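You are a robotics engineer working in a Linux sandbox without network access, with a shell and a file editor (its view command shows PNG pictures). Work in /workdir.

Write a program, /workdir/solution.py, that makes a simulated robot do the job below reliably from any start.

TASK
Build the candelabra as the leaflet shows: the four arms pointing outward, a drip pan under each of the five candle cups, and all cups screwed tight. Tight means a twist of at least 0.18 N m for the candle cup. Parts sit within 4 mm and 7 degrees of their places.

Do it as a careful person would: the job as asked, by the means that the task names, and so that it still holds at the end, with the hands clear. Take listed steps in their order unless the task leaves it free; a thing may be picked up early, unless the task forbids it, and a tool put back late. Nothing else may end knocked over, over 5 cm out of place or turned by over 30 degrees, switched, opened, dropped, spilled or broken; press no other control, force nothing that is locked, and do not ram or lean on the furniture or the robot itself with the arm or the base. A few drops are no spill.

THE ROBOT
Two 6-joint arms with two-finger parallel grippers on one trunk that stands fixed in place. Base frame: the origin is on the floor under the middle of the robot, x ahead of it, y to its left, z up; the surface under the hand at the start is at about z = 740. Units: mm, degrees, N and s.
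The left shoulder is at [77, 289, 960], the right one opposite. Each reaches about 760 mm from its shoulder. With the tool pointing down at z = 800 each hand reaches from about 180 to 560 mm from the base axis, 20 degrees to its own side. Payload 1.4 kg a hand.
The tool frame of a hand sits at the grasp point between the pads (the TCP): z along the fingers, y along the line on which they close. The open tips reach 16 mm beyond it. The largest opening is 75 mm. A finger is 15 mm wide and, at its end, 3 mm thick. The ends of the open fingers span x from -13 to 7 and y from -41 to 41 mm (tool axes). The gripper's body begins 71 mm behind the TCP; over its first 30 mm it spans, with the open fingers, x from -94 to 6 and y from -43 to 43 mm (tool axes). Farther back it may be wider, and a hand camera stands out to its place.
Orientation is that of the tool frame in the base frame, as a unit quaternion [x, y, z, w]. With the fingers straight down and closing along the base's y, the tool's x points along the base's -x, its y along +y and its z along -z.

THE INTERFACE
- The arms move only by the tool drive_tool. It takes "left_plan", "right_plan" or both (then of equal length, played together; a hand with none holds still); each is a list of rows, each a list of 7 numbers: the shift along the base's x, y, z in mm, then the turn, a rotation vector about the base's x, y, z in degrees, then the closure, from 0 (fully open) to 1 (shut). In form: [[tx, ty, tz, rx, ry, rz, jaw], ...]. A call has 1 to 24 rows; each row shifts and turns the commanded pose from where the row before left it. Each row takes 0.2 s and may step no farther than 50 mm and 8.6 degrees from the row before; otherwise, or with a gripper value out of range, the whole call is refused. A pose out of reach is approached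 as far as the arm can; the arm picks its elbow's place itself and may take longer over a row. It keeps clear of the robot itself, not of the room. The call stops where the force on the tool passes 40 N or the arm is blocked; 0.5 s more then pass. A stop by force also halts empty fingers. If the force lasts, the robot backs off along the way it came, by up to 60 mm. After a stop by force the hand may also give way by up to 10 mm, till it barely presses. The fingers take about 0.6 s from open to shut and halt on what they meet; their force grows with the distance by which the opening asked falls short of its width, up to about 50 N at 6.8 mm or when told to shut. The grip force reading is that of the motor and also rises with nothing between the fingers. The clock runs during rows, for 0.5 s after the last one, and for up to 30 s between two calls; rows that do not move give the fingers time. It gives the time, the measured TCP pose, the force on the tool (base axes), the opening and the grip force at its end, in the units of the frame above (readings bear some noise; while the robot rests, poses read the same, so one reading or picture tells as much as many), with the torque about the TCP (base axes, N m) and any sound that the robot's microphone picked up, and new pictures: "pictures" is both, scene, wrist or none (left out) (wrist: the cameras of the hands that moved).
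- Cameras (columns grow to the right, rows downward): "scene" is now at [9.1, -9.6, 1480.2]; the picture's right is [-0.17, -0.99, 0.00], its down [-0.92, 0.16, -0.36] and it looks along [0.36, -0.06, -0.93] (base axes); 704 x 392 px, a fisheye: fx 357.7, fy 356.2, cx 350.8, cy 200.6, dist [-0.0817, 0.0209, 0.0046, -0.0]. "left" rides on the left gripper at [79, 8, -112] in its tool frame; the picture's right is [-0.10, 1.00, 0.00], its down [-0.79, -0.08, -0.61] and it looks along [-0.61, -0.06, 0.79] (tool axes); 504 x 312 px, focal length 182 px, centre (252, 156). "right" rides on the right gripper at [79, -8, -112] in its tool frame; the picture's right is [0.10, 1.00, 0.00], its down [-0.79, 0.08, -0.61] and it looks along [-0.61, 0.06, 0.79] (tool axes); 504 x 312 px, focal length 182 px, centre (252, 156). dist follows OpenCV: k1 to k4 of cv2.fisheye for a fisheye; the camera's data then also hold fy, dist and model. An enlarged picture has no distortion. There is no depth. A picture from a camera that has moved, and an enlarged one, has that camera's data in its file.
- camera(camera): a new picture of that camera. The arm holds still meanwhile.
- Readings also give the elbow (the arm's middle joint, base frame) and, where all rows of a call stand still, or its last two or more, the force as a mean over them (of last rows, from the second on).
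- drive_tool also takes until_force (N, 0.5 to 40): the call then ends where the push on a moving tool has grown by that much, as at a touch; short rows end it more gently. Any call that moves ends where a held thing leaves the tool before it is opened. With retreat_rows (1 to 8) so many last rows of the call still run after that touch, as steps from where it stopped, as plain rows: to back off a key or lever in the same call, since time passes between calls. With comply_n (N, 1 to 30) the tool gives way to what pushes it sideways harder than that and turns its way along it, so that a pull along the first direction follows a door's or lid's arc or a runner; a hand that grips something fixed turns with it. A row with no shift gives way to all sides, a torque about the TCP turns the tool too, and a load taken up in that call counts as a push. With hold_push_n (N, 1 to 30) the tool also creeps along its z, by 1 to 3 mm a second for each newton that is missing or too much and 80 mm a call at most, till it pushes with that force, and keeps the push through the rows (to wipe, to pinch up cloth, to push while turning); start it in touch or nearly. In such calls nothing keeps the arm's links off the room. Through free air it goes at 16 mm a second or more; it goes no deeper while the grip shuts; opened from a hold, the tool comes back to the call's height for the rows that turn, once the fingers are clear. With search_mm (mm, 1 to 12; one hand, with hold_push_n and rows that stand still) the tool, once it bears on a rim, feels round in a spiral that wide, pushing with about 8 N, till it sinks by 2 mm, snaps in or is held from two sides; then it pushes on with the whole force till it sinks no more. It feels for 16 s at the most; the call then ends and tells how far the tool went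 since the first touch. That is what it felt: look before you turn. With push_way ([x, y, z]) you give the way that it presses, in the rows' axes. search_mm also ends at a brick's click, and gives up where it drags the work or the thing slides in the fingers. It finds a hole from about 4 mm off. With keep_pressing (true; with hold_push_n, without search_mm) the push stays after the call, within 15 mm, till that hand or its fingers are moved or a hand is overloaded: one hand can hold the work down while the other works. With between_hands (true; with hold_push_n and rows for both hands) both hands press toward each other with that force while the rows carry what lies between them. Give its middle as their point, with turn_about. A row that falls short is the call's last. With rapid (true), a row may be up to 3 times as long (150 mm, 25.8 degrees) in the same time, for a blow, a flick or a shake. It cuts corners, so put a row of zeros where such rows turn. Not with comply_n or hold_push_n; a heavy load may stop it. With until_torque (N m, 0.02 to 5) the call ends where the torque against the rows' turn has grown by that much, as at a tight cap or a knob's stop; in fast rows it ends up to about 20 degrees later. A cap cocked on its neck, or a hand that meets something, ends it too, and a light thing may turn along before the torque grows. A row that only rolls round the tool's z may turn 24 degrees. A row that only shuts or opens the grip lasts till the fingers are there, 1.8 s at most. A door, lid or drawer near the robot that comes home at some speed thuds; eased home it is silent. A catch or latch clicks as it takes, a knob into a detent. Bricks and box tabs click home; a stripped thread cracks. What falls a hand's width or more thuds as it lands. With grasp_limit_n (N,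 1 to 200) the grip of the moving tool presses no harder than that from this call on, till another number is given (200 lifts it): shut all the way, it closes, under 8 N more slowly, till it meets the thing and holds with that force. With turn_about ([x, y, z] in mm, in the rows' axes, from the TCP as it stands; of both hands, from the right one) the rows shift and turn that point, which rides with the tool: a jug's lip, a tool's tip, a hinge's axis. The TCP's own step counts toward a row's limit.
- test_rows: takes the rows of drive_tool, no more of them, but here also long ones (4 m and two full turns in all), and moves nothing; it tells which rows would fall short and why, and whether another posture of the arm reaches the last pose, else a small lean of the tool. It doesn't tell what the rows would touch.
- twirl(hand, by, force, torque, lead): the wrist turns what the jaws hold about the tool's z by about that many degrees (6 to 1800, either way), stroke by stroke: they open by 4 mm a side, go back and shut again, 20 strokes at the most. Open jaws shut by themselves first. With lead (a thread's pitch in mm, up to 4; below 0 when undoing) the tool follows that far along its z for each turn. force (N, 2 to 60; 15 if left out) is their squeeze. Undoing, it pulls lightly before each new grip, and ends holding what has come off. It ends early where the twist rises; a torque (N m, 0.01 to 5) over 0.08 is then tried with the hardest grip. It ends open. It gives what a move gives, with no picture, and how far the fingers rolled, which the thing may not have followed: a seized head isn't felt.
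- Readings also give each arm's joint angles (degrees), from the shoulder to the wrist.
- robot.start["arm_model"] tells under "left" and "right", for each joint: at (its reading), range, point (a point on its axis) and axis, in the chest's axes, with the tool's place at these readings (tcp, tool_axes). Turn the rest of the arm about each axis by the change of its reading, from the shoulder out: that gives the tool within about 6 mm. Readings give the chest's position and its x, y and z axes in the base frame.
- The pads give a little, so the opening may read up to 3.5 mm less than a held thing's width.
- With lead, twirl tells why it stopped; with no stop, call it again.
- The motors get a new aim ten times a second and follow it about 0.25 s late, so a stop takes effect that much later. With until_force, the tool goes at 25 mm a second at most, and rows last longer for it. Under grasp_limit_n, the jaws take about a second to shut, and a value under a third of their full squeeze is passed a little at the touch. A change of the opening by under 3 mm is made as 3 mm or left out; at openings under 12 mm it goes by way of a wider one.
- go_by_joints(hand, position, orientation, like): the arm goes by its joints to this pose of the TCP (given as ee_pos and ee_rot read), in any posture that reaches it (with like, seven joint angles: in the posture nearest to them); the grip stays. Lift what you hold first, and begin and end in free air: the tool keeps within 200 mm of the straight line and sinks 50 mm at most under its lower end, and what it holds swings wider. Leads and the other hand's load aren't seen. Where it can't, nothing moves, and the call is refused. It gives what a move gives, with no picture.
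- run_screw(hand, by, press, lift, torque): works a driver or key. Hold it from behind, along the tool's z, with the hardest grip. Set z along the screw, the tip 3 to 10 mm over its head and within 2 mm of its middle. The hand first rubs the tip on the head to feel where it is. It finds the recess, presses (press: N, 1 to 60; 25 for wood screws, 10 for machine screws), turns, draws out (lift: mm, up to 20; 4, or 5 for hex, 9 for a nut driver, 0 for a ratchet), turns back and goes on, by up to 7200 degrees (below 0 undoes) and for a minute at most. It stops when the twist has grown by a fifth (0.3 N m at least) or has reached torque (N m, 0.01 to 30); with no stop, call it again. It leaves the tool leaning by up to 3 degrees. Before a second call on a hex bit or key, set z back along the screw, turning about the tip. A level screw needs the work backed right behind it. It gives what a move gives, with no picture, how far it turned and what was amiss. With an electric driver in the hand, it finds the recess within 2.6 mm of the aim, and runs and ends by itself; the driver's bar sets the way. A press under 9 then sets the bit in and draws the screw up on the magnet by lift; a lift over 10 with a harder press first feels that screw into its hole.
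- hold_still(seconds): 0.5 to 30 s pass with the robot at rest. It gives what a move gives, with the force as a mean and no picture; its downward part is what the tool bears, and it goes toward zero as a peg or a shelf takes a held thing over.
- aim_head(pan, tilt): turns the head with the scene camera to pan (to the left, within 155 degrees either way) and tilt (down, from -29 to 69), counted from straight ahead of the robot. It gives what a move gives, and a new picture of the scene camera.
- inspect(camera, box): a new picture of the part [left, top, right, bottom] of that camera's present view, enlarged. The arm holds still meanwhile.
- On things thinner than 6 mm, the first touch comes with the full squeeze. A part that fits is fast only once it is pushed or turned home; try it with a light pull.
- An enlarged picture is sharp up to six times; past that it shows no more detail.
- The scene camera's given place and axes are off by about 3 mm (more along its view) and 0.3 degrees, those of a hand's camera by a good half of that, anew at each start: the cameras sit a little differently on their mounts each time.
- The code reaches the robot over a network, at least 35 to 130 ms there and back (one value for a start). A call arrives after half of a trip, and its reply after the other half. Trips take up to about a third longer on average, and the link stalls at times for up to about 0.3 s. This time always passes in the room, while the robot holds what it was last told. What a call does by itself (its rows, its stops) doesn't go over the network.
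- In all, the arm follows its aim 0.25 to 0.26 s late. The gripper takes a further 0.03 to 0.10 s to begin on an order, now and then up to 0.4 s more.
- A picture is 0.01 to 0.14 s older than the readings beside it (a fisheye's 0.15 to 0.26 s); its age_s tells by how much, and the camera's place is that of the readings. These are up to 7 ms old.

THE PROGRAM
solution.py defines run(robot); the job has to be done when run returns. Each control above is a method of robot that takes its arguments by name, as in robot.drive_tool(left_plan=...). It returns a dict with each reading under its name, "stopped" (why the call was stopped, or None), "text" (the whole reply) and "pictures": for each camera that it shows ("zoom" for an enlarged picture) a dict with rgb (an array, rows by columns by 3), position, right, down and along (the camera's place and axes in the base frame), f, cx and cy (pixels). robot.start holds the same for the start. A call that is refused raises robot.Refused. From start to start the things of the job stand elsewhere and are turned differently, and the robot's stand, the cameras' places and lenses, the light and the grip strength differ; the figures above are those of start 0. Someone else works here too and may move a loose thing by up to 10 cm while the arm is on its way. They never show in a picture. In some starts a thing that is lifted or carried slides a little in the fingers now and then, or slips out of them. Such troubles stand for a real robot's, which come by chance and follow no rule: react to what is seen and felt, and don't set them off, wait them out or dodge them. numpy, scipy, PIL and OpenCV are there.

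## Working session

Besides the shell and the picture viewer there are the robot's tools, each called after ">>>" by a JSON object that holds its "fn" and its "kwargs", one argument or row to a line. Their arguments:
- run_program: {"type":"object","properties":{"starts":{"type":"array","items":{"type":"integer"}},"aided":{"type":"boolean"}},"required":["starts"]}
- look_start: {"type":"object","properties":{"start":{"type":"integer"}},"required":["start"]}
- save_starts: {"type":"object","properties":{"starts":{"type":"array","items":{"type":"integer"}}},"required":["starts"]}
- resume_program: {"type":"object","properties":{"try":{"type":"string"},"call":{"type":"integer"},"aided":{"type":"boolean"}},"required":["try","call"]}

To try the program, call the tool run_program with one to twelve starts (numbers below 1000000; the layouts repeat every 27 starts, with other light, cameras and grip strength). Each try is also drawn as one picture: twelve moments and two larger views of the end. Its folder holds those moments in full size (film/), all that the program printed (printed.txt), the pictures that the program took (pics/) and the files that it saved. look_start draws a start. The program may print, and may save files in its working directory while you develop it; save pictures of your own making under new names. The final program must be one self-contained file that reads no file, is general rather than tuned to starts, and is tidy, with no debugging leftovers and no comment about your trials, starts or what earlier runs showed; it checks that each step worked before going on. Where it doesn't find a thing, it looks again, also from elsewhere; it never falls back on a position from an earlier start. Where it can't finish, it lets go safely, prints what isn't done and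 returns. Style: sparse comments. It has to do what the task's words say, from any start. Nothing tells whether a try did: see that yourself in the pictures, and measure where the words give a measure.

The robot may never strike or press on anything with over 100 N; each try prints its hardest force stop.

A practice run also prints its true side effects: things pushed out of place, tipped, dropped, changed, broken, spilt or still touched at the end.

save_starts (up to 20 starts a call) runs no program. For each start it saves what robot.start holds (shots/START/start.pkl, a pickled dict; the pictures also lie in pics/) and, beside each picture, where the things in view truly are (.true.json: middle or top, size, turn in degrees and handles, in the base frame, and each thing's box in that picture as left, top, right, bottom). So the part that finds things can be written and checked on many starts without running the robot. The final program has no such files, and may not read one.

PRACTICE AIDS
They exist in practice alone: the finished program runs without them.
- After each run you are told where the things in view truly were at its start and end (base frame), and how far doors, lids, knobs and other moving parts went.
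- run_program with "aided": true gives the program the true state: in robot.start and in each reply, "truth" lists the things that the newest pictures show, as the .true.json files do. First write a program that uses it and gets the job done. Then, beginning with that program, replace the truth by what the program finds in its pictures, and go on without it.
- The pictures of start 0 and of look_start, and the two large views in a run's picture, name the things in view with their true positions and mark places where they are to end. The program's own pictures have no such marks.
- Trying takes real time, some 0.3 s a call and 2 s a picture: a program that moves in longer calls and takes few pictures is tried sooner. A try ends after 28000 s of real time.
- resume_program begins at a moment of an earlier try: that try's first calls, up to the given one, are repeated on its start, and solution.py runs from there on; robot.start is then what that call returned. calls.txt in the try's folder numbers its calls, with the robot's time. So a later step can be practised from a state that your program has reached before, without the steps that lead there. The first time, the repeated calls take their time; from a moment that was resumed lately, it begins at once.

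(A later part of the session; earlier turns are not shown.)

```bash
kill -- -$(cat /tmp/bash_jobs.1000/6b0eefa12bd5/pid); cd /workdir/dev; cat parts.py world.py hand.py
```

```text
PROFILES = {
    "foot": [(0, 0), (57.9, 0), (57.9, 4.5), (54.5, 7.4), (46.4, 14), (30, 18), (16.3, 23.4), (10.6, 28.1), (13, 29.1),
             (13.9, 34), (2.82, 34), (2.82, 178.6), (1.95, 180), (0, 180)],
    "stem": [(4.5, 0), (12, 0), (12, 3), (8.4, 5.5), (14, 13.4), (15.2, 17.1), (14.6, 21), (13.6, 26.5), (8.5, 36.3),
             (8.8, 38), (10.9, 41.9), (11, 45), (3.3, 45), (3.3, 1.2), (4.5, 0)],
    "bead": [(4, 0), (10, 0), (16.2, 3.3), (17.5, 5.3), (17.5, 12.7), (16.2, 14.7), (10, 18), (3.3, 18), (3.3, 0.9), (4, 0)],
    "hub": [(3.3, 0), (22.7, 0), (22.9, 2.5), (23.15, 4.3), (23.15, 21.7), (22.9, 23.5), (22.7, 26), (3.3, 26), (3.3, 0)],
    "neck": [(4.5, 0), (19.5, 0), (19.5, 2.9), (9.5, 7.6), (9.2, 10.6), (11.1, 16.5), (10.7, 19), (7.1, 28.5), (9, 33),
             (9, 36), (3.3, 36), (3.3, 1), (4.5, 0)],
    "pan": [(4.5, 0), (13.5, 0), (22.9, 4), (24, 12.7), (22.1, 12.7), (20.7, 4.7), (3.4, 4.7), (3.4, 0.8), (4.5, 0)],
    "cup": [(0, 11), (3.2, 11), (3.2, 1.2), (4.1, 0), (9, 0), (9, 2.7), (8, 5.6), (12.9, 13.3), (13, 28.2), (14.3, 30.7),
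            (14.5, 33), (10.7, 33), (10.1, 15.4), (0, 15.4)],
}
SOCKET, STUD = 14.4, 62.3
FINIAL = [(0, 0), (2.9, 0), (4.1, 4), (2.1, 9.1), (3, 16.8), (7.9, 25.9), (8, 33.8), (7, 36.4), (8.5, 40), (2.86, 40),
          (2.86, 50.5), (2, 52), (0, 52)]
SCROLL = [(9, 28), (16.9, 27.4), (22.4, 23.2), (29.4, 15.7), (39.2, 13.7), (47.6, 14.4), (57, 22.8)]
CURL = [(18.4, 27.8), (26.2, 32.2), (33.5, 30.7), (37.2, 27), (36, 22.5), (33.2, 21.5)]
# Sections of a finger in tool axes: z, front x, back x, inner and outer y from the pad.
FINGER = np.array([(-66, 6.3, -93, 4.2, 26), (-51, 6.3, -82, 4.2, 23), (-39, 6.3, -59.3, 3.5, 18.4), (-24, 6.6, -44.4, 2.4, 11.3),
                   (-9, 6.2, -25.7, 0.5, 6.8), (7, 6.2, -12.1, 0, 4.2), (14.4, 6, -4.5, 0, 2.8), (16, 5, -3, 0, 2.5)])


def finger(side):
    rings = np.array([[(a, side * o, z), (b, side * o, z), (b, side * i, z), (a, side * i, z)] for z, a, b, i, o in FINGER[2:-1]])
    shape = Shape([np.concatenate([rings, rings[-1:].mean(1, keepdims=True).repeat(4, 1)])[:, ::side]], crease=60)
    shape.half[:] = 0
    return shape


def make_shapes():
    extra = {"bead": [lathe([(10.02, 17.9), (10, 18), (9, 18)])],
             "hub": [pocket(4.22, 4.22, 26, 3, SOCKET * i, SOCKET * j) for i, j in ((1, 0), (0, 1), (-1, 0), (0, -1))]}
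    shapes = {kind: turned(profile, extra.get(kind, ())) for kind, profile in PROFILES.items()}
    peg = prism([(0, 0, 0), (2.9, 2.9, 0), (4, 4, 1.5), (4, 4, 24), (0, 0, 24)])
    shapes["arm"] = Shape([lathe(FINIAL, STUD, 32), peg, block(6.3, 4, 24, 31.4, 2.5), tube(SCROLL, 3.6), tube(CURL, 1.8, 12)])
    shapes["rack"] = Shape([block(50, 80, 0, 18), *(pocket(37.5, 4.5, 18, 3, 0, y) for y in (-60, -20, 20, 60))])
    shapes["rack"].cloud = np.vstack([shapes["rack"].cloud, np.mgrid[-48:49:4, -78:79:4, 18:19].reshape(3, -1).T])
    return shapes


SHAPES = make_shapes()


TABLE = 740.0


def lever(r, origin, pivot):
    """Takes a shift and turn given in the axes r about the origin to base axes about the pivot."""
    h = np.zeros((6, 6))
    h[:3, :3] = h[3:, 3:] = r
    h[:3, 3:] = np.cross(r.T, pivot - origin).T
    return h


class Belief:
    """One Gaussian over the errors in the poses of all hands, cameras and things."""

    def __init__(self):
        self.cov, self.bodies = np.zeros((0, 0)), []

    def add(self, body, cov):
        self.bodies.append(body)
        self.cov = block_diag(self.cov, cov)
        return slice(len(self.cov) - len(cov), len(self.cov))

    def fade(self, slot, keep, noise):
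        self.cov[slot] *= keep
        self.cov[:, slot] *= keep
        self.cov[slot, slot] += noise

    def update(self, h, info, evidence):
        """Takes in a measurement of h @ errors, given in information form."""
        gain = self.cov @ h.T @ np.linalg.inv(np.eye(6) + info @ h @ self.cov @ h.T)
        self.cov -= gain @ info @ h @ self.cov
        self.cov = (self.cov + self.cov.T) / 2
        change = gain @ evidence
        for body in self.bodies:
            body.correct(change[body.slot])


class Body:
    """Something with an uncertain pose relative to its parent, or to the base."""

    def __init__(self, belief, parent, local, cov, middle=(0, 0, 0)):
        self.belief, self.parent, self.local, self.middle = belief, parent, local, np.array(middle, float)
        self.slot = belief.add(self, cov)

    @property
    def pose(self):
        return self.parent.pose @ self.local if self.parent else self.local

    @property
    def centre(self):
        return apply(self.pose, self.middle)

    def put(self, parent, local, cov):
        self.parent, self.local = parent, local
        self.belief.fade(self.slot, 0, cov)

    def loosen(self, cov):
        self.belief.fade(self.slot, 1, cov)

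    def twist(self, pivot):
        h = self.parent.twist(pivot) if self.parent else np.zeros((6, len(self.belief.cov)))
        h[:, self.slot] += lever(self.parent.pose[:3, :3] if self.parent else np.eye(3), self.centre, pivot)
        return h

    def correct(self, x):
        self.local = shifted(x, apply(self.local, self.middle)) @ self.local


class Thing(Body):
    def __init__(self, belief, kind, local, cov):
        self.kind, self.shape, self.built = kind, SHAPES[kind], False
        super().__init__(belief, None, local, cov, self.shape.middle)

    @property
    def cloud(self):
        return apply(self.pose, self.shape.cloud)

    def hides(self, points, eye):
        back = inv(self.pose)
        return self.shape.hides(apply(back, points), apply(back, eye))

    def sit(self, parent, local):
        """Takes it to sit there on its parent, with the play that its kind has."""
        play = spread([0.2, 0.2, 0.4], [1.5, 1.5, 2.5]) if self.kind == "arm" else spread([0.35, 0.35, 0.5], [0.8, 0.8, 1.5])
        h = lever(local[:3, :3], apply(local, 12 * UP), apply(local, self.middle))
        self.put(parent, local, h @ play @ h.T)


class Camera(Body):
    def __init__(self, robot, belief, name, parent, local, cov):
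        super().__init__(belief, parent, local, cov)
        self.robot, self.name, self.lens = robot, name, robot.start["pictures"][name]
        self.size = np.array(self.lens["rgb"].shape[1::-1])
        self.frame = self.size[[0, 0]] if name == "scene" else self.size

    def pixels(self, p):
        x, lens = apply(inv(self.pose), p), self.lens
        if lens.get("model") != "fisheye":
            return x[:, :2] / np.maximum(x[:, 2:], 1) * lens["f"] + [lens["cx"], lens["cy"]]
        r = np.hypot(x[:, :1], x[:, 1:2]) + 1e-9
        a = np.arctan2(r, x[:, 2:])
        a = a * np.polyval([*lens["dist"][::-1], 1], a * a)
        return x[:, :2] / r * a * [lens["f"], lens["fy"]] + [lens["cx"], lens["cy"]]

    def enlarge(self, low, high):
        picture = self.robot.inspect(camera=self.name, box=np.round(np.r_[low, high]).astype(int).tolist())["pictures"]["zoom"]
        if self.name == "scene":
            self.parent.local = camera_pose(picture)
        return picture

    def view(self, points, margin):
        """An enlarged picture of the points with a margin in mm."""
        u = np.clip(self.pixels(points), 0, self.size)
        margin *= self.lens["f"] / np.linalg.norm(points.mean(0) - self.pose[:3, 3])
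        least = self.frame[1] / 12
        aspect = self.frame / self.frame[1]
        half = np.minimum(aspect * max(((np.ptp(u, axis=0) / 2 + margin) / aspect).max(), least), self.size / 2)
        middle = np.clip((u.min(0) + u.max(0)) / 2, half, self.size - half)
        picture = self.enlarge(middle - half, middle + half)
        return View(picture["rgb"], self, picture["f"], picture["cx"], picture["cy"])

    def panorama(self, points, zoom):
        """One large picture of the points, pieced together from enlarged ones."""
        u, tile, f = np.clip(self.pixels(points), 0, self.size), self.frame / zoom, self.lens["f"] * zoom * 0.95
        low = np.minimum(u.min(0), self.size - tile)
        high = np.maximum(u.max(0) - tile, low)
        corners = [np.linspace(a, b, int(np.ceil((b - a) / (0.9 * t))) + 1) for a, b, t in zip(low, high, tile)]
        tiles = [self.enlarge(c, c + tile) for c in map(np.array, itertools.product(*corners))]
        origins = [-np.array([t["cx"], t["cy"]]) * f / t["f"] for t in tiles]
        first = np.min(origins, 0)
        size = np.max([o + self.frame * f / t["f"] for o, t in zip(origins, tiles)], 0) - first
        canvas = np.zeros((int(size[1]), int(size[0]), 3), np.uint8)
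        for origin, t in zip(origins, tiles):
            k = f / t["f"]
            warp = np.c_[k * np.eye(2), origin - first + (k - 1) / 2]
            layer = cv2.warpAffine(np.maximum(t["rgb"], 1), warp, canvas.shape[1::-1], flags=cv2.INTER_NEAREST)
            old, new = canvas[::4, ::4].reshape(-1, 3), layer[::4, ::4].reshape(-1, 3)
            shared = (np.minimum(old, new).min(1) > 8) & (np.maximum(old, new).max(1) < 180)
            gain = old[shared].mean(0) / new[shared].mean(0) if shared.sum() > 50 else np.ones(3)
            cv2.warpAffine(cv2.transform(t["rgb"], np.diag(gain)), warp, canvas.shape[1::-1], canvas, borderMode=cv2.BORDER_TRANSPARENT)
        return View(canvas, self, f, *-first)


OPEN = 75.0
# With less bend in its elbow than this, an arm sways for a while after a move.
SWAYING = 44.0


def hull_planes(corners, count=12):
    planes = np.unique(np.round(ConvexHull(corners).equations, 4), axis=0)
    return planes[np.arange(count) % len(planes)]


def hand_pieces():
    """Convex pieces of the hand in tool axes: their corners, and the finger that each rides on."""
    pieces = []
    for side in (1, -1):
        for pair in ((0, 1), (1, 3), (3, 4), (4, 7)):
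            pieces.append(([(x, side * y, z) for z, a, b, i, o in FINGER[list(pair)] for x in (a, b) for y in (i, o)], side))
    for x, y, z in [((-94, 6), 44, (-66, -92)), ((-94, -14), 31, (-92, -115)), ((-76, -13), 31, (-115, -200)),
                    ((-15, 79), 10, (-116, -136)), ((63, 95), 24, (-95, -130)), ((-100, 10), 50, (-200, -300))]:
        pieces.append((list(itertools.product(x, (-y, y), z)), 0))
    return np.array([p for p, _ in pieces], float), np.array([side for _, side in pieces])


CORNERS, RIDES = hand_pieces()
PLANES = np.array([hull_planes(c) for c in CORNERS])


def hand_planes(narrow, wide):
    """The pieces' faces, with the fingers swept between two openings."""
    planes = PLANES.copy()
    slide = planes[..., 1] * RIDES[:, None] / 2
    planes[..., 3] -= np.maximum(slide * narrow, slide * wide)
    return planes


def hand_gaps(points, narrow, wide):
    """Roughly how far points in tool axes are from the hand, with more allowed for away from the tips."""
    planes = hand_planes(narrow, wide)
    return (planes[..., :3] @ points.T + planes[..., 3:]).max(1).min(0) + 0.03 * np.minimum(points[:, 2], 0)


def hand_gap(at, points, narrow, wide, most=8):
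    points = apply(inv(at), points)
    near = (np.abs(points - [-2, 0, -142]) < np.array([104, max(56, wide / 2 + 28), 160]) + most).all(1)
    return hand_gaps(points[near], narrow, wide).min(initial=most)


def hand_shell():
    """Points round the open hand, where the other one must not come."""
    grid = np.mgrid[-160:160:18, -126:127:18, -300:70:18].reshape(3, -1).T
    return grid[np.abs(hand_gaps(grid, 0, OPEN) - 22) < 14]


SHELL = hand_shell()


def hand_corners(at, width):
    return apply(at, (CORNERS + RIDES[:, None, None] * [0, width / 2, 0]).reshape(-1, 3))


def crossed(planes, points, eye, margin):
    """Which rays from the points to the eye pass through one of the convex pieces."""
    a = planes[..., :3] @ points.T + planes[..., 3:] - margin
    b = (planes[..., :3] @ eye + planes[..., 3] - margin)[..., None]
    t = a / np.where(a == b, 1e-9, a - b)
    enter = np.where(a > 0, np.where(b > 0, 2, t), 0).max(1)
    leave = np.where((a <= 0) & (b > 0), t, 1).min(1)
    return (enter < leave).any(0)


def row_between(a, b):
    return np.r_[b[:3, 3] - a[:3, 3], np.degrees(rotvec(b[:3, :3] @ a[:3, :3].T))]


def gap_between(a, b):
    return np.linalg.norm(row_between(a, b).reshape(2, 3), axis=1)


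def moved(t, shift):
    t = t.copy()
    t[..., :3, 3] += shift
    return t


def raised(t, dz):
    return moved(t, dz * UP)


class Hand(Body):
    """An arm whose true pose is its reading plus joint offsets, sag and a passing rest."""

    REST = spread(1.2, 0.35)
    JITTER = spread(0.3, 0.12)

    def __init__(self, robot, belief, side):
        self.robot, self.side, self.sign = robot, side, 1 if side == "left" else -1
        self.chain = Chain(robot.start["arm_model"][side], np.array(robot.start["chest position"]))
        self.error, self.strain, self.opening = np.zeros(21), np.zeros(3), OPEN
        self.held, self.grasped, self.pinch, self.found = None, 0, None, None
        self.belief, self.parent, self.middle = belief, None, np.zeros(3)
        self.goal, self.spurned = np.eye(4), []
        self.slot = belief.add(self, block_diag(np.eye(6) * 1.8 ** 2, np.eye(6), np.eye(3) * 9, self.REST))
        self.rest = slice(self.slot.stop - 6, self.slot.stop)
        self.take(robot.start)
        self.tare()
        self.home = pose(tool_rot(18 * self.sign, 45), [240, 352 * self.sign, TABLE + 410])
        mount = inv(self.read) @ camera_pose(robot.start["pictures"][side])
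        self.camera = Camera(robot, belief, side, self, mount, spread([1.9, 1.2, 2.1], 0.2))

    def take(self, reply):
        side = self.side
        self.read = pose(Rot.from_quat(reply[side + "_ee_rot"]).as_matrix(), reply[side + "_ee_pos"])
        self.q = np.array(reply[side + "_joint angles"])[JOINTS]
        self.width = reply[side + "_gripper_width"]
        self.force, self.torque = np.array(reply[side + "_ft_force"]), np.array(reply[side + "_torque"])
        self.basis = self.error_basis(self.q)
        self.correct(0)

    def error_basis(self, q):
        t, points, axes = self.chain.forward(q)
        jac = np.radians(np.vstack([np.cross(axes, t[:3, 3] - points).T, axes.T]))
        load = np.cross(axes, apply(t, np.array([-35, 0, -110])) - points)[:, 2] / 300
        return np.hstack([jac, jac * load, np.eye(6)[:, :3], np.eye(6)])

    def correct(self, x):
        self.error = self.error + x
        self.local = shifted(self.basis @ self.error, self.read[:3, 3]) @ self.read
        self.offsets = self.error[:6]

    def twist(self, pivot):
        h = np.zeros((6, len(self.belief.cov)))
        h[:, self.slot] = lever(np.eye(3), self.local[:3, 3], pivot) @ self.basis
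        return h

    def reading_for(self, goal):
        q, x = self.joints_for(goal), self.basis @ self.error
        for _ in range(4):
            x = x if np.isnan(q).any() else self.error_basis(q) @ self.error
            reading = pose(rot(-x[3:]) @ goal[:3, :3], goal[:3, 3] - x[:3])
            q = self.chain.solve(reading)
        return reading

    def joints_for(self, goals):
        """Nearly the joint readings that put the hand at the goals."""
        return self.chain.solve(goals) - self.offsets

    def reaches(self, goal):
        return self.chain.room(self.chain.solve(self.reading_for(goal))) > -4

    def bulk(self, at):
        """Points round the hand at a pose and round its arm."""
        joints = self.chain.limb(self.joints_for(at))
        line = np.linspace(joints[:2], joints[1:], 8).reshape(-1, 1, 3)
        return np.vstack([apply(at, SHELL), *(line + 62 * np.vstack([np.eye(3), -np.eye(3)]))])

    def lifted(self, t, height, inward, aside):
        """Joints for the way from a pose aside and up to a height, drawn in toward the shoulder as far as it takes."""
        way, toward = [], (self.chain.point[0] - t[:3, 3]) * [1, 1, 0]
        for z in [t[2, 3] + 5] * bool(aside.any()) + list(np.arange(height, t[2, 3] + 5, -45)[::-1]):
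            shares = inward * (z == height) + np.arange(0, 0.4, 0.03)
            q = self.joints_for(np.array([moved(t, aside + share * toward + (z - t[2, 3]) * UP) for share in shares]))
            q = q[self.chain.room(q) > 0]
            way += [*q[q[:, 2] > SWAYING + 3], *q][:1]
        return way

    def covers(self, points, eye, own):
        back = inv(self.pose)
        planes = hand_planes(self.width, self.width)
        return crossed(planes[:9] if own else planes, apply(back, points), apply(back, eye), 0.6 if own else 3)

    def note(self, reply):
        before = self.read
        self.take(reply)
        mm, deg = gap_between(before, self.read)
        keep = np.exp(-(mm / 200) ** 2 - (deg / 45) ** 2)
        self.correct(np.r_[np.zeros(15), self.error[15:] * (keep - 1)])
        self.belief.fade(self.rest, keep, (1 - keep ** 2) * self.REST + min(1, mm / 10 + deg / 2) * self.JITTER)
        return reply

    def play(self, rows, **options):
        """Plays rows, each with an opening if it has seven numbers; tells whether they were cut short."""
        for i in range(0, len(rows), 24):
            plan, before = [], self.read[:3, 3]
            for row in rows[i:i + 24]:
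                self.opening = row[6] if len(row) > 6 else self.opening
                plan.append([*map(float, row[:6]), float(np.clip(1 - self.opening / OPEN, 0, 1))])
            reply = self.note(self.robot.drive_tool(**{self.side + "_plan": plan}, **options))
            if reply["stopped"] or "out of reach" in reply["text"]:
                self.strain = self.slack = np.zeros(3)
                return True
            if self.q[2] < SWAYING and i + 24 >= len(rows):
                self.note(self.robot.hold_still(seconds=1 + (SWAYING - self.q[2]) / 8))
            self.strain = self.strain + np.sum(plan, 0)[:3] + before - self.read[:3, 3]
        return False

    def follow(self, readings, mm, deg, opening=None, **options):
        """Steps from the present reading through the given ones, so a steady sag is made up for."""
        rows, stops = [], np.array([self.read, *readings])
        elbow = np.nan_to_num(self.chain.solve(stops)[:, 2], nan=15)
        bends = np.abs(np.diff(np.minimum(elbow, SWAYING + 8)))
        for i, (a, b, bend, *most) in enumerate(zip(stops, readings, bends, mm + 0 * bends, deg + 0 * bends)):
            count = int(np.ceil(max(*gap_between(a, b) / most, bend / 1.5, 0.01)))
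            rows += [np.r_[row_between(a, b) / count, opening if opening and i >= len(readings) // 3 else self.opening]] * count
        return self.play(rows, **options)

    def move(self, *goals, mm=12, deg=4, **options):
        return self.follow([self.reading_for(goal) for goal in goals], mm, deg, **options)

    def settle(self, goal, mm, deg=0.7, point=np.zeros(3)):
        """Corrects the pose till the point, in tool axes, is that near its place."""
        strain = self.strain
        for _ in range(4):
            near = np.linalg.norm((apply(goal, point) - apply(self.pose, point)) * [1, 1, 0.6]) < mm
            if near and gap_between(self.pose, goal)[1] < deg or np.linalg.norm(self.strain - strain) > 5:
                break
            self.move(goal, mm=8)
        return gap_between(self.pose, goal)[0] < mm + 3

    def tare(self):
        self.slack, self.weight = self.strain, self.force[2]

    def bears(self, push):
        """Whether the load has come to rest on something since the tare."""
        lag = self.slack - self.strain
        return lag[2] > 4 + push or lag[2] > 1.5 and (self.force[2] - self.weight > push or np.linalg.norm(lag[:2]) > 3.5)

    def relax(self):
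        """Takes back the part of the command that only pressed."""
        self.move(moved(self.pose, self.slack - self.strain - UP))

    def lower(self, goal, push=3.5, circles=()):
        """Goes down to the goal or till the load rests; there it may rub in circles of these radii to let it sink."""
        if self.pose[2, 3] - goal[2, 3] > 14:
            self.move(raised(goal, 7), mm=5, until_force=push + 6)
            self.slack = self.strain
        circles = list(circles)
        while (left := self.pose[2, 3] - goal[2, 3]) > 0.7:
            # A push bends the arm aside, so each step steers back to the line.
            back = 0.6 * row_between(self.pose, raised(goal, left))
            if not self.bears(push):
                rows = [back - min(1.7, left + 0.3) * np.eye(6)[2]]
            elif circles:
                path = circles.pop(0) * np.minimum(1, 2.5 * np.sin(np.linspace(0, np.pi, 17))) * np.exp(0.8j * np.arange(17))
                rows = [back, *([step.real, step.imag, -0.03, 0, 0, 0] for step in np.diff(path))]
            else:
                return self.relax()
            if self.play(rows):
                break

    def grip(self, opening, **options):
        return self.play([np.r_[np.zeros(6), opening]] * 2, **options)
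```

```bash
cd /workdir/dev; cat plans.py; cat finder.py
```

```text
X, Y = np.eye(3)[:2]
# Where the pads take a part: x and z on it, how far the tips go past that, its width, the line they close on, and a cost.
GRIPS = {
    "foot": [(0, 112, 13, 5.6, Y, 0), (0, 135, 13, 5.6, Y, 3), (0, 160, 13, 5.6, Y, 8)],
    "stem": [(0, 18, 10, 30.4, Y, 0), (0, 22.5, 10, 45, UP, 4)], "bead": [(0, 11, 7, 35, Y, 0)],
    "hub": [(0, 15, 10, 46.3, Y, 0)], "neck": [(0, 16.5, 7, 22.2, Y, 0)], "pan": [(0, 12, 7.5, 48, Y, 0)],
    "cup": [(0, 25, 12, 29, Y, 0), (0, 16.5, 12, 33, UP, 8)],
    "arm": [(32, 15, 9, 7.2, Y, 0.5), (26, 18, 11, 7.2, Y, 0), (39, 14, 8, 7.2, Y, 1.5), (21, 23, 12, 7.2, Y, 0),
            (0, 17, 8, 8, X, 9), (44, 14, 8, 7.2, UP, 8), *((STUD, 33, 8, 16, rz(turn)[1], 8) for turn in range(0, 180, 30))],
}
LEANS = {"foot": 38, "stem": 40, "bead": 32, "hub": 22, "arm": 22, "neck": 20, "pan": 15, "cup": 12}
TURNS = np.arange(0, 360, 10)
SPINS = np.array([pose(rz(turn), 0) for turn in TURNS])
ROD, CUP_REST = 180.0, 3.9

# A goal's ways are rows of poses that a part passes through, each beginning with its last.
Goal = namedtuple("Goal", "ways costs")
Choice = namedtuple("Choice", "cost index opening")
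Plan = namedtuple("Plan", "cost hand tool width opening index", defaults=[None] * 5)


def aligned(t, axis):
    """The pose turned the least so that its z lies along the axis."""
    c = np.cross(t[:3, 2], axis)
    size = np.linalg.norm(c) + 1e-9
    return pose(rot(c / size * np.arctan2(size, t[:3, 2] @ axis)) @ t[:3, :3], t[:3, 3])


def swung(t, about, deg):
    return about @ pose(rz(deg), 0) @ inv(about) @ t


def standoff(t, height=62):
    return moved(t, height * (UP - 0.6 * t[..., :3, 2] * [1, 1, 0]))


def approach(tools):
    return np.stack([standoff(tools, height) for height in (0, 20, 40, 62)], -3)


def levelled(shape, r):
    """A part resting at the origin, upright if it nearly is so."""
    t = aligned(pose(r, 0), UP) if r[2, 2] > 0.9 else pose(r, 0)
    return moved(t, -np.r_[apply(t, shape.middle)[:2], apply(t, shape.p)[:, 2].min()])


def grasp_pose(contact, past, across, lean):
    """The tool pose that closes along across, with the contact mid-pad and the tips that far below it."""
    c, s = np.cos(np.radians(lean)), np.sin(np.radians(lean))
    depth = (past - c - 4 * abs(s)) / (c + 0.35 * s)
    x = np.cross(UP, across) / np.linalg.norm(across[:2])
    r = np.array([x, across, np.cross(x, across)]).T @ ry(-lean)
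    return pose(r, contact - r @ [1 - 0.35 * depth, 0, 15 - depth]) if depth > 2.5 else None


def grasps(thing):
    """Ways to take a thing, cheapest first: a cost, tool poses alike but for a turn about its axis, and a width."""
    t, cloud, found = thing.pose, thing.cloud, []
    standing = abs(t[2, 2]) > 0.8
    spins = t @ SPINS @ inv(t) if standing and thing.shape.round else np.eye(4)[None]
    for x, z, past, width, line, cost in GRIPS[thing.kind]:
        contact, lines = apply(t, np.array([x, 0, z])), [t[:3, :3] @ line]
        if thing.shape.round and not standing and line is Y:
            level = np.cross(t[:3, 2], UP) / np.linalg.norm(t[:2, 2])
            lines = [rot(t[:3, 2] * np.radians(roll)) @ level for roll in (0, -11, 11, -22, 22)]
        for across in (line for line in lines if abs(line[2]) < 0.6):
            deepest = (contact[2] - TABLE - 1.8 - abs(across[2]) * (width / 2 + 8)) / np.linalg.norm(across[:2])
            depths = (past, 6.4, 4.5) if standing else {min(depth, deepest) for depth in (past, 6.4)}
            for side, lean, depth in itertools.product((1, -1)[:1 + (len(spins) == 1)], range(-15 if standing else -40, 56, 5), depths):
                tool = grasp_pose(contact, depth, side * across, lean)
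                if tool is not None and hand_gap(tool, cloud, width, width) > -1.2:
                    awkward = abs(lean - LEANS[thing.kind]) / 6 if standing else abs(lean) / 20 + 10 * abs(across[2])
                    found.append((cost + awkward + np.interp(depth, [4.5, 6.4, past], [7, 3, 0]), spins @ tool, width))
    return sorted(found, key=lambda g: g[0])


def clearance(at, points, narrow, wide, most=8):
    """How far the hand would be from the points and the table; only its tips may come close to that."""
    heights = hand_corners(at, wide)[:, 2] - TABLE
    tips, body = heights[:64].min(), heights[64:].min()
    return min(hand_gap(at, points, narrow, wide, most), 3 * tips - 1, tips + 4, body - 6)


def effort(hand, ways, spare=1.0):
    """How awkward the ways, each a row of tool poses, are for the joints; ways that failed count as such."""
    q = hand.joints_for(ways)
    room = hand.chain.room(q).min(1)
    stretch = np.maximum(SWAYING + 10 - q[:, 0, 2], 0) + np.maximum(SWAYING - q[..., 2].min(1), 0)
    costs = 0.6 * np.maximum(14 - room, 0) + stretch / 4 + np.abs(q[:, 0, 5]) / 40
    for t in hand.spurned:
        near = np.linalg.norm(ways[:, 0, :2, 3] - t[:2, 3], axis=1) < 50
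        costs += 4 * (near & ((ways[:, 0, :3, :3] * t[:3, :3]).sum((1, 2)) > 2.9))
    return np.where(room > 4 * spare, costs, np.inf)


def cheapest(hand, ways, costs, points, width, loaded, bound=np.inf, spare=1.0):
    """The way that best leaves room for the joints and the hand, and the opening for it."""
    best = Choice(bound, None, None)
    if np.min(costs) >= bound:
        return best
    costs = costs + effort(hand, ways, spare)
    for i in np.argsort(costs):
        if costs[i] >= best.cost:
            break
        for slack in (16, 10):
            gap = slack / 2
            for at in ways[i]:
                if gap > 1.5 * spare:
                    gap = min(gap, clearance(at, points, width + slack * (not loaded), width + slack))
            if gap > 1.5 * spare and costs[i] + 48 / gap - 6 < best.cost:
                best = Choice(costs[i] + 48 / gap - 6, i, width + slack)
            if gap >= 5:
                break
    return best


class Seat:
    """A part's place on another one; it begins to go on at the height entry."""

    def __init__(self, kind, parent, place, entry):
        self.kind, self.parent, self.place, self.entry = kind, parent, place, entry
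        self.rest, self.thing, self.done = CUP_REST * (kind == "cup"), None, False

    @property
    def pose(self):
        return self.parent.pose @ self.place

    @property
    def mouth(self):
        return apply(self.pose, self.entry * UP)

    def take(self, thing, height):
        """Takes a thing to sit on the seat, that much above its place."""
        local = raised(self.place, height)
        if thing.shape.round:
            local[:3, :3] = aligned(inv(self.parent.pose) @ thing.pose, UP)[:3, :3]
        thing.sit(self.parent, local)
        thing.built, self.thing = True, thing

    def offset(self, thing):
        """How far the thing is beside and above the seat, and its tilt."""
        t = inv(self.pose) @ thing.pose
        return np.linalg.norm(t[:2, 3]), t[2, 3], np.degrees(np.arccos(min(t[2, 2], 1)))

    def goal(self):
        ways, costs = [], []
        for turn in [0] if self.kind == "arm" else TURNS:
            t = self.pose @ pose(rz(turn), 0)
            # A part on the rod may slide the last of its way; a cup gets its first turn.
            for drop in np.arange(0, np.clip(self.entry - 30, 1, 65), 8):
                ways.append([raised(t, h) for h in np.linspace(drop, self.entry + 30, 4)]
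                            + [raised(swung(t, t, deg), h) for deg, h in ((-25, 0), (-50, 0), (-50, 36)) if self.kind == "cup"])
                # The hub's sockets lie best on the diagonals.
                costs.append(drop / 8 + (self.kind == "hub") * abs(bearing(t[:3, 0]) % 90 - 45) / 6)
        return Goal(np.array(ways), np.array(costs))


COUNTS = {"foot": 1, "stem": 1, "bead": 1, "hub": 1, "arm": 4, "neck": 1, "pan": 5, "cup": 5, "rack": 1}
LEAFLET_HEIGHT, LEAFLET_LEAN = 300.0, 15.0
ON_TABLE = spread([4, 4, 0.2], [0.1, 0.1, 6])
LYING = spread([4, 4, 1.5], [5, 5, 8])
PROPPED = spread([4, 4, 4], [9, 9, 8])


def resting(kind, down):
    """The pose in which a part rests on the table with that side down."""
    shape = SHAPES[kind]
    planes = ConvexHull(shape.p - shape.middle).equations
    face = planes[np.argmax(planes[:, :3] @ down / -planes[:, 3])]
    r = Rot.align_vectors([-UP], [face[:3]])[0].as_matrix()
    return pose(r, -r @ shape.middle - face[3] * UP)


def postures():
    """The ways in which parts may be found: kind, pose about the middle, doubt, and turns to try."""
    centred = {kind: pose(np.eye(3), shape.middle * [-1, -1, 0]) for kind, shape in SHAPES.items()}
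    usual = [(kind, centred[kind], ON_TABLE, {"arm": range(0, 360, 10), "rack": range(0, 180, 6)}.get(kind, [0])) for kind in SHAPES]
    usual += [("hub", pose(rz(turn), [0, 0, 0]), spread([4, 4, 0.2], [0.1, 0.1, 12]), [0]) for turn in (22, 45, 67)]
    odd = [("arm", resting("arm", [0, side, 0]), LYING, range(0, 360, 10)) for side in (1, -1)]
    odd += [(kind, resting(kind, [0, 1, 0]), LYING, range(0, 360, 15)) for kind in ("cup", "stem", "neck", "hub")]
    odd += [(kind, resting(kind, UP), ON_TABLE, [0]) for kind in ("cup", "pan")]
    propped = [("arm", pose(ry(pitch), 33 * UP) @ pose(np.eye(3), -SHAPES["arm"].middle), PROPPED, range(0, 360, 10))
               for pitch in (-10, 0, 10)]
    return usual, odd, propped


USUAL, ODD, ON_RACK = postures()
Sighting = namedtuple("Sighting", "kind pose doubt rank")


class Finder:
    """Finds the table and what is on it in one large picture, by colour and outline."""

    def __init__(self, view):
        self.view = view
        self.k = min(1.0, 0.8 / view.scale(view.ground(view.size / 2, TABLE)))
        small = cv2.resize(view.rgb, None, fx=self.k, fy=self.k, interpolation=cv2.INTER_AREA)
        r, g, b = np.moveaxis(cv2.GaussianBlur(small.astype(np.float32), (0, 0), 0.6), 2, 0)
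        self.light = r + g + b + 20
        self.warmth, self.green = (r - b) / self.light, (g - r) / self.light
        cloth = self.green > 0.5 * np.percentile(self.green, 92)
        self.cloth = [np.median(a[cloth]) for a in (self.light, self.warmth, self.green)]
        self.weights = None

    def pixels(self, p):
        return (self.view.project(p) + 0.5) * self.k - 0.5

    def ground(self, u, z=TABLE):
        return self.view.ground((np.array(u, float) + 0.5) / self.k - 0.5, z)

    def area(self, points):
        mask = np.zeros(self.light.shape, np.uint8)
        return cv2.fillConvexPoly(mask, cv2.convexHull(self.pixels(points).clip(-2e4, 2e4).round().astype(np.int32)), 1) > 0

    def outline(self, mask, size):
        """The convex outline of the mask's largest patch."""
        mask = cv2.morphologyEx(mask.astype(np.uint8), cv2.MORPH_OPEN, np.ones((size, size), np.uint8))
        patches = cv2.findContours(mask, cv2.RETR_EXTERNAL, cv2.CHAIN_APPROX_SIMPLE)[0]
        return cv2.approxPolyDP(cv2.convexHull(max(patches, key=cv2.contourArea)), 3, True)[:, 0] if patches else None

    def furniture(self):
        """The table's outline and points on the leaflet."""
        table = self.ground(self.outline(cv2.blur(self.green, (5, 5)) > 0.45 * self.cloth[2], 7))
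        paper = (self.light > 1.7 * self.cloth[0]) & (self.warmth < self.cloth[1] + 0.095) & self.area(table)
        corners = self.outline(ndimage.binary_closing(ndimage.binary_opening(paper, np.ones((5, 5))), np.ones((3, 61))), 9)
        if corners is None:
            return table, np.zeros((0, 3))
        corners = self.ground(corners)
        a, b = max(zip(corners, np.roll(corners, 1, 0)), key=lambda e: abs(e[0][1] - e[1][1]) - 2 * max(e[0][0], e[1][0]))
        back = np.cross(b - a, UP) / np.linalg.norm(b - a) * np.sign(b[1] - a[1])
        rise = LEAFLET_HEIGHT * (np.cos(np.radians(LEAFLET_LEAN)) * UP + np.sin(np.radians(LEAFLET_LEAN)) * back)
        return table, np.array([a + s * (b - a) + t * rise for s in np.linspace(0, 1, 36) for t in np.linspace(0, 1, 25)])

    def stencil(self, shape, t):
        """The shape's silhouette and the corner of its box."""
        meshes = [self.pixels(apply(t, m[:, ::max(1, m.shape[1] // 12)])) for m in shape.meshes]
        every = np.vstack([m.reshape(-1, 2) for m in meshes])
        corner = np.floor(every.min(0)).astype(int)
        mask = np.zeros((np.ceil(every.max(0)).astype(int) + 1 - corner)[::-1], np.float32)
        for mesh in meshes:
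            mesh = np.round(mesh - corner).astype(np.int32)
            for i in range(len(mesh) - 1):
                cv2.fillConvexPoly(mask, cv2.convexHull(mesh[i:i + 2].reshape(-1, 2)), 1)
        return mask, corner

    def covered(self, shape, t):
        mask, corner = self.stencil(shape, t)
        return cv2.warpAffine(mask, np.c_[np.eye(2), corner].astype(float), self.light.shape[::-1]) > 0

    def prepare(self, table, leaflet):
        """Weighs each pixel: 1 for a part, -1 for bare table and 0 where it cannot tell."""
        tint = np.abs(self.warmth - self.cloth[1])
        part = (tint > 0.075) | (self.light > 2.4 * self.cloth[0])
        self.weights = np.where(part, 1, np.where(tint < 0.05, -1, 0)).astype(np.float32)
        self.weights[~self.area(table) | (self.light < 22)] = 0
        if len(leaflet):
            self.weights[cv2.dilate(self.area(leaflet).astype(np.uint8), np.ones((7, 7), np.uint8)) > 0] = 0

    def gone(self, shape, t):
        mask = self.covered(shape, t)
        return (self.weights[mask] < 0).sum() > 0.3 * mask.sum()

    def explain(self, kind, t):
        mask = self.covered(SHAPES[kind], t)
        if not mask.any():
            return
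        self.weights[(cv2.dilate(mask.astype(np.uint8), np.ones((5, 5), np.uint8)) > 0) & (self.weights > 0)] = 0
        if kind == "rack":
            lit = ndimage.binary_erosion(mask & (self.light > 0.55 * np.median(self.light[mask])))
            green, warmth = (a[lit] - np.median(a[lit]) for a in (self.green, self.warmth))
            unlike = np.hypot(green / 0.015, warmth / 0.04)
            self.weights[lit] = np.where(unlike > 1, 1, np.where(unlike < 0.6, -0.5, 0))

    def guesses(self, box, ways):
        """For each posture its best silhouette matches near the box: score, kind, pose and doubt."""
        middle = box[:2] + box[2:] / 2
        found = []
        for kind, rest, doubt, turns in ways:
            shape, scores = SHAPES[kind], []
            height = TABLE + apply(rest, shape.middle)[2]
            place = self.ground(middle, height)
            for turn in turns:
                t = pose(rz(turn), [*place[:2], TABLE]) @ rest
                mask, corner = self.stencil(shape, t)
                size = np.array(mask.shape[::-1])
                low = np.minimum(box[:2], box[:2] + box[2:] - size) - size // 5
                span = np.maximum(box[2:], 2 * size - box[2:]) + 2 * (size // 5)
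                window = cv2.warpAffine(self.weights, np.c_[np.eye(2), -low].astype(float), tuple(map(int, span)))
                _, score, _, at = cv2.minMaxLoc(cv2.matchTemplate(window, mask, cv2.TM_CCORR))
                t[:3, 3] += self.ground(middle + low + at - corner, height) - place
                scores.append((score - 0.15 * mask.sum(), kind, t, doubt))
            peaks = [s for i, s in enumerate(scores) if s[0] >= max(scores[i - 1][0], scores[(i + 1) % len(scores)][0])]
            found += sorted(peaks, key=lambda s: -s[0])[:2]
        return found

    def identify(self, guesses, others):
        best, top = None, max((g[0] for g in guesses), default=0)
        for score, kind, t, doubt in sorted(guesses, key=lambda g: -g[0])[:8]:
            if score > max(0.6 * top, 40):
                shape = SHAPES[kind]
                fit = locate([self.view], [(shape, t)], apply(t, shape.middle), doubt, others, 2)
                rank = fit.quality + 0.3 * (score / top - 1)
                if not best or rank > best.rank:
                    best = Sighting(kind, fit.move @ t, doubt, rank)
        return best

    def search(self, known):
        """Sightings of whatever the known things, as pairs of kind and pose, leave unexplained."""
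        found, known = [], list(known)
        for kind, t in sorted(known, key=lambda k: k[0] != "rack"):
            self.explain(kind, t)
        for _ in range(40):
            solid = cv2.morphologyEx((self.weights > 0).astype(np.uint8), cv2.MORPH_OPEN, np.ones((2, 2), np.uint8))
            count, labels, stats, _ = cv2.connectedComponentsWithStats(cv2.dilate(solid, np.ones((5, 5), np.uint8)))
            patch = 1 + np.argmax(np.r_[stats[1:, 4], 0])
            if patch == count or stats[patch, 4] < 280:
                break
            box = stats[patch, :4]
            place = self.ground(box[:2] + box[2:] / 2)
            size = stats[patch, 4] / (self.k * self.view.scale(place)) ** 2
            others = [(SHAPES[kind], t) for kind, t in known if np.linalg.norm(t[:2, 3] - place[:2]) < 200]
            by_rack = any(shape is SHAPES["rack"] and np.linalg.norm(t[:2, 3] - place[:2]) < 125 for shape, t in others)
            guesses = self.guesses(box, [w for w in USUAL if size > {"rack": 6000, "foot": 2500}.get(w[0], 0)])
            best = self.identify(guesses, others)
            if not best or best.rank < 0.75:
                more = self.identify(self.guesses(box, ODD + ON_RACK * by_rack), others)
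                if more and (not best or more.rank > best.rank + 0.03):
                    best = more
            before = (self.weights > 0).sum()
            if best and best.rank > 0.5:
                found.append(best)
                known.append(best[:2])
                self.explain(*best[:2])
            if before - (self.weights > 0).sum() < 30:
                self.weights[labels == patch] = 0
        return found
```

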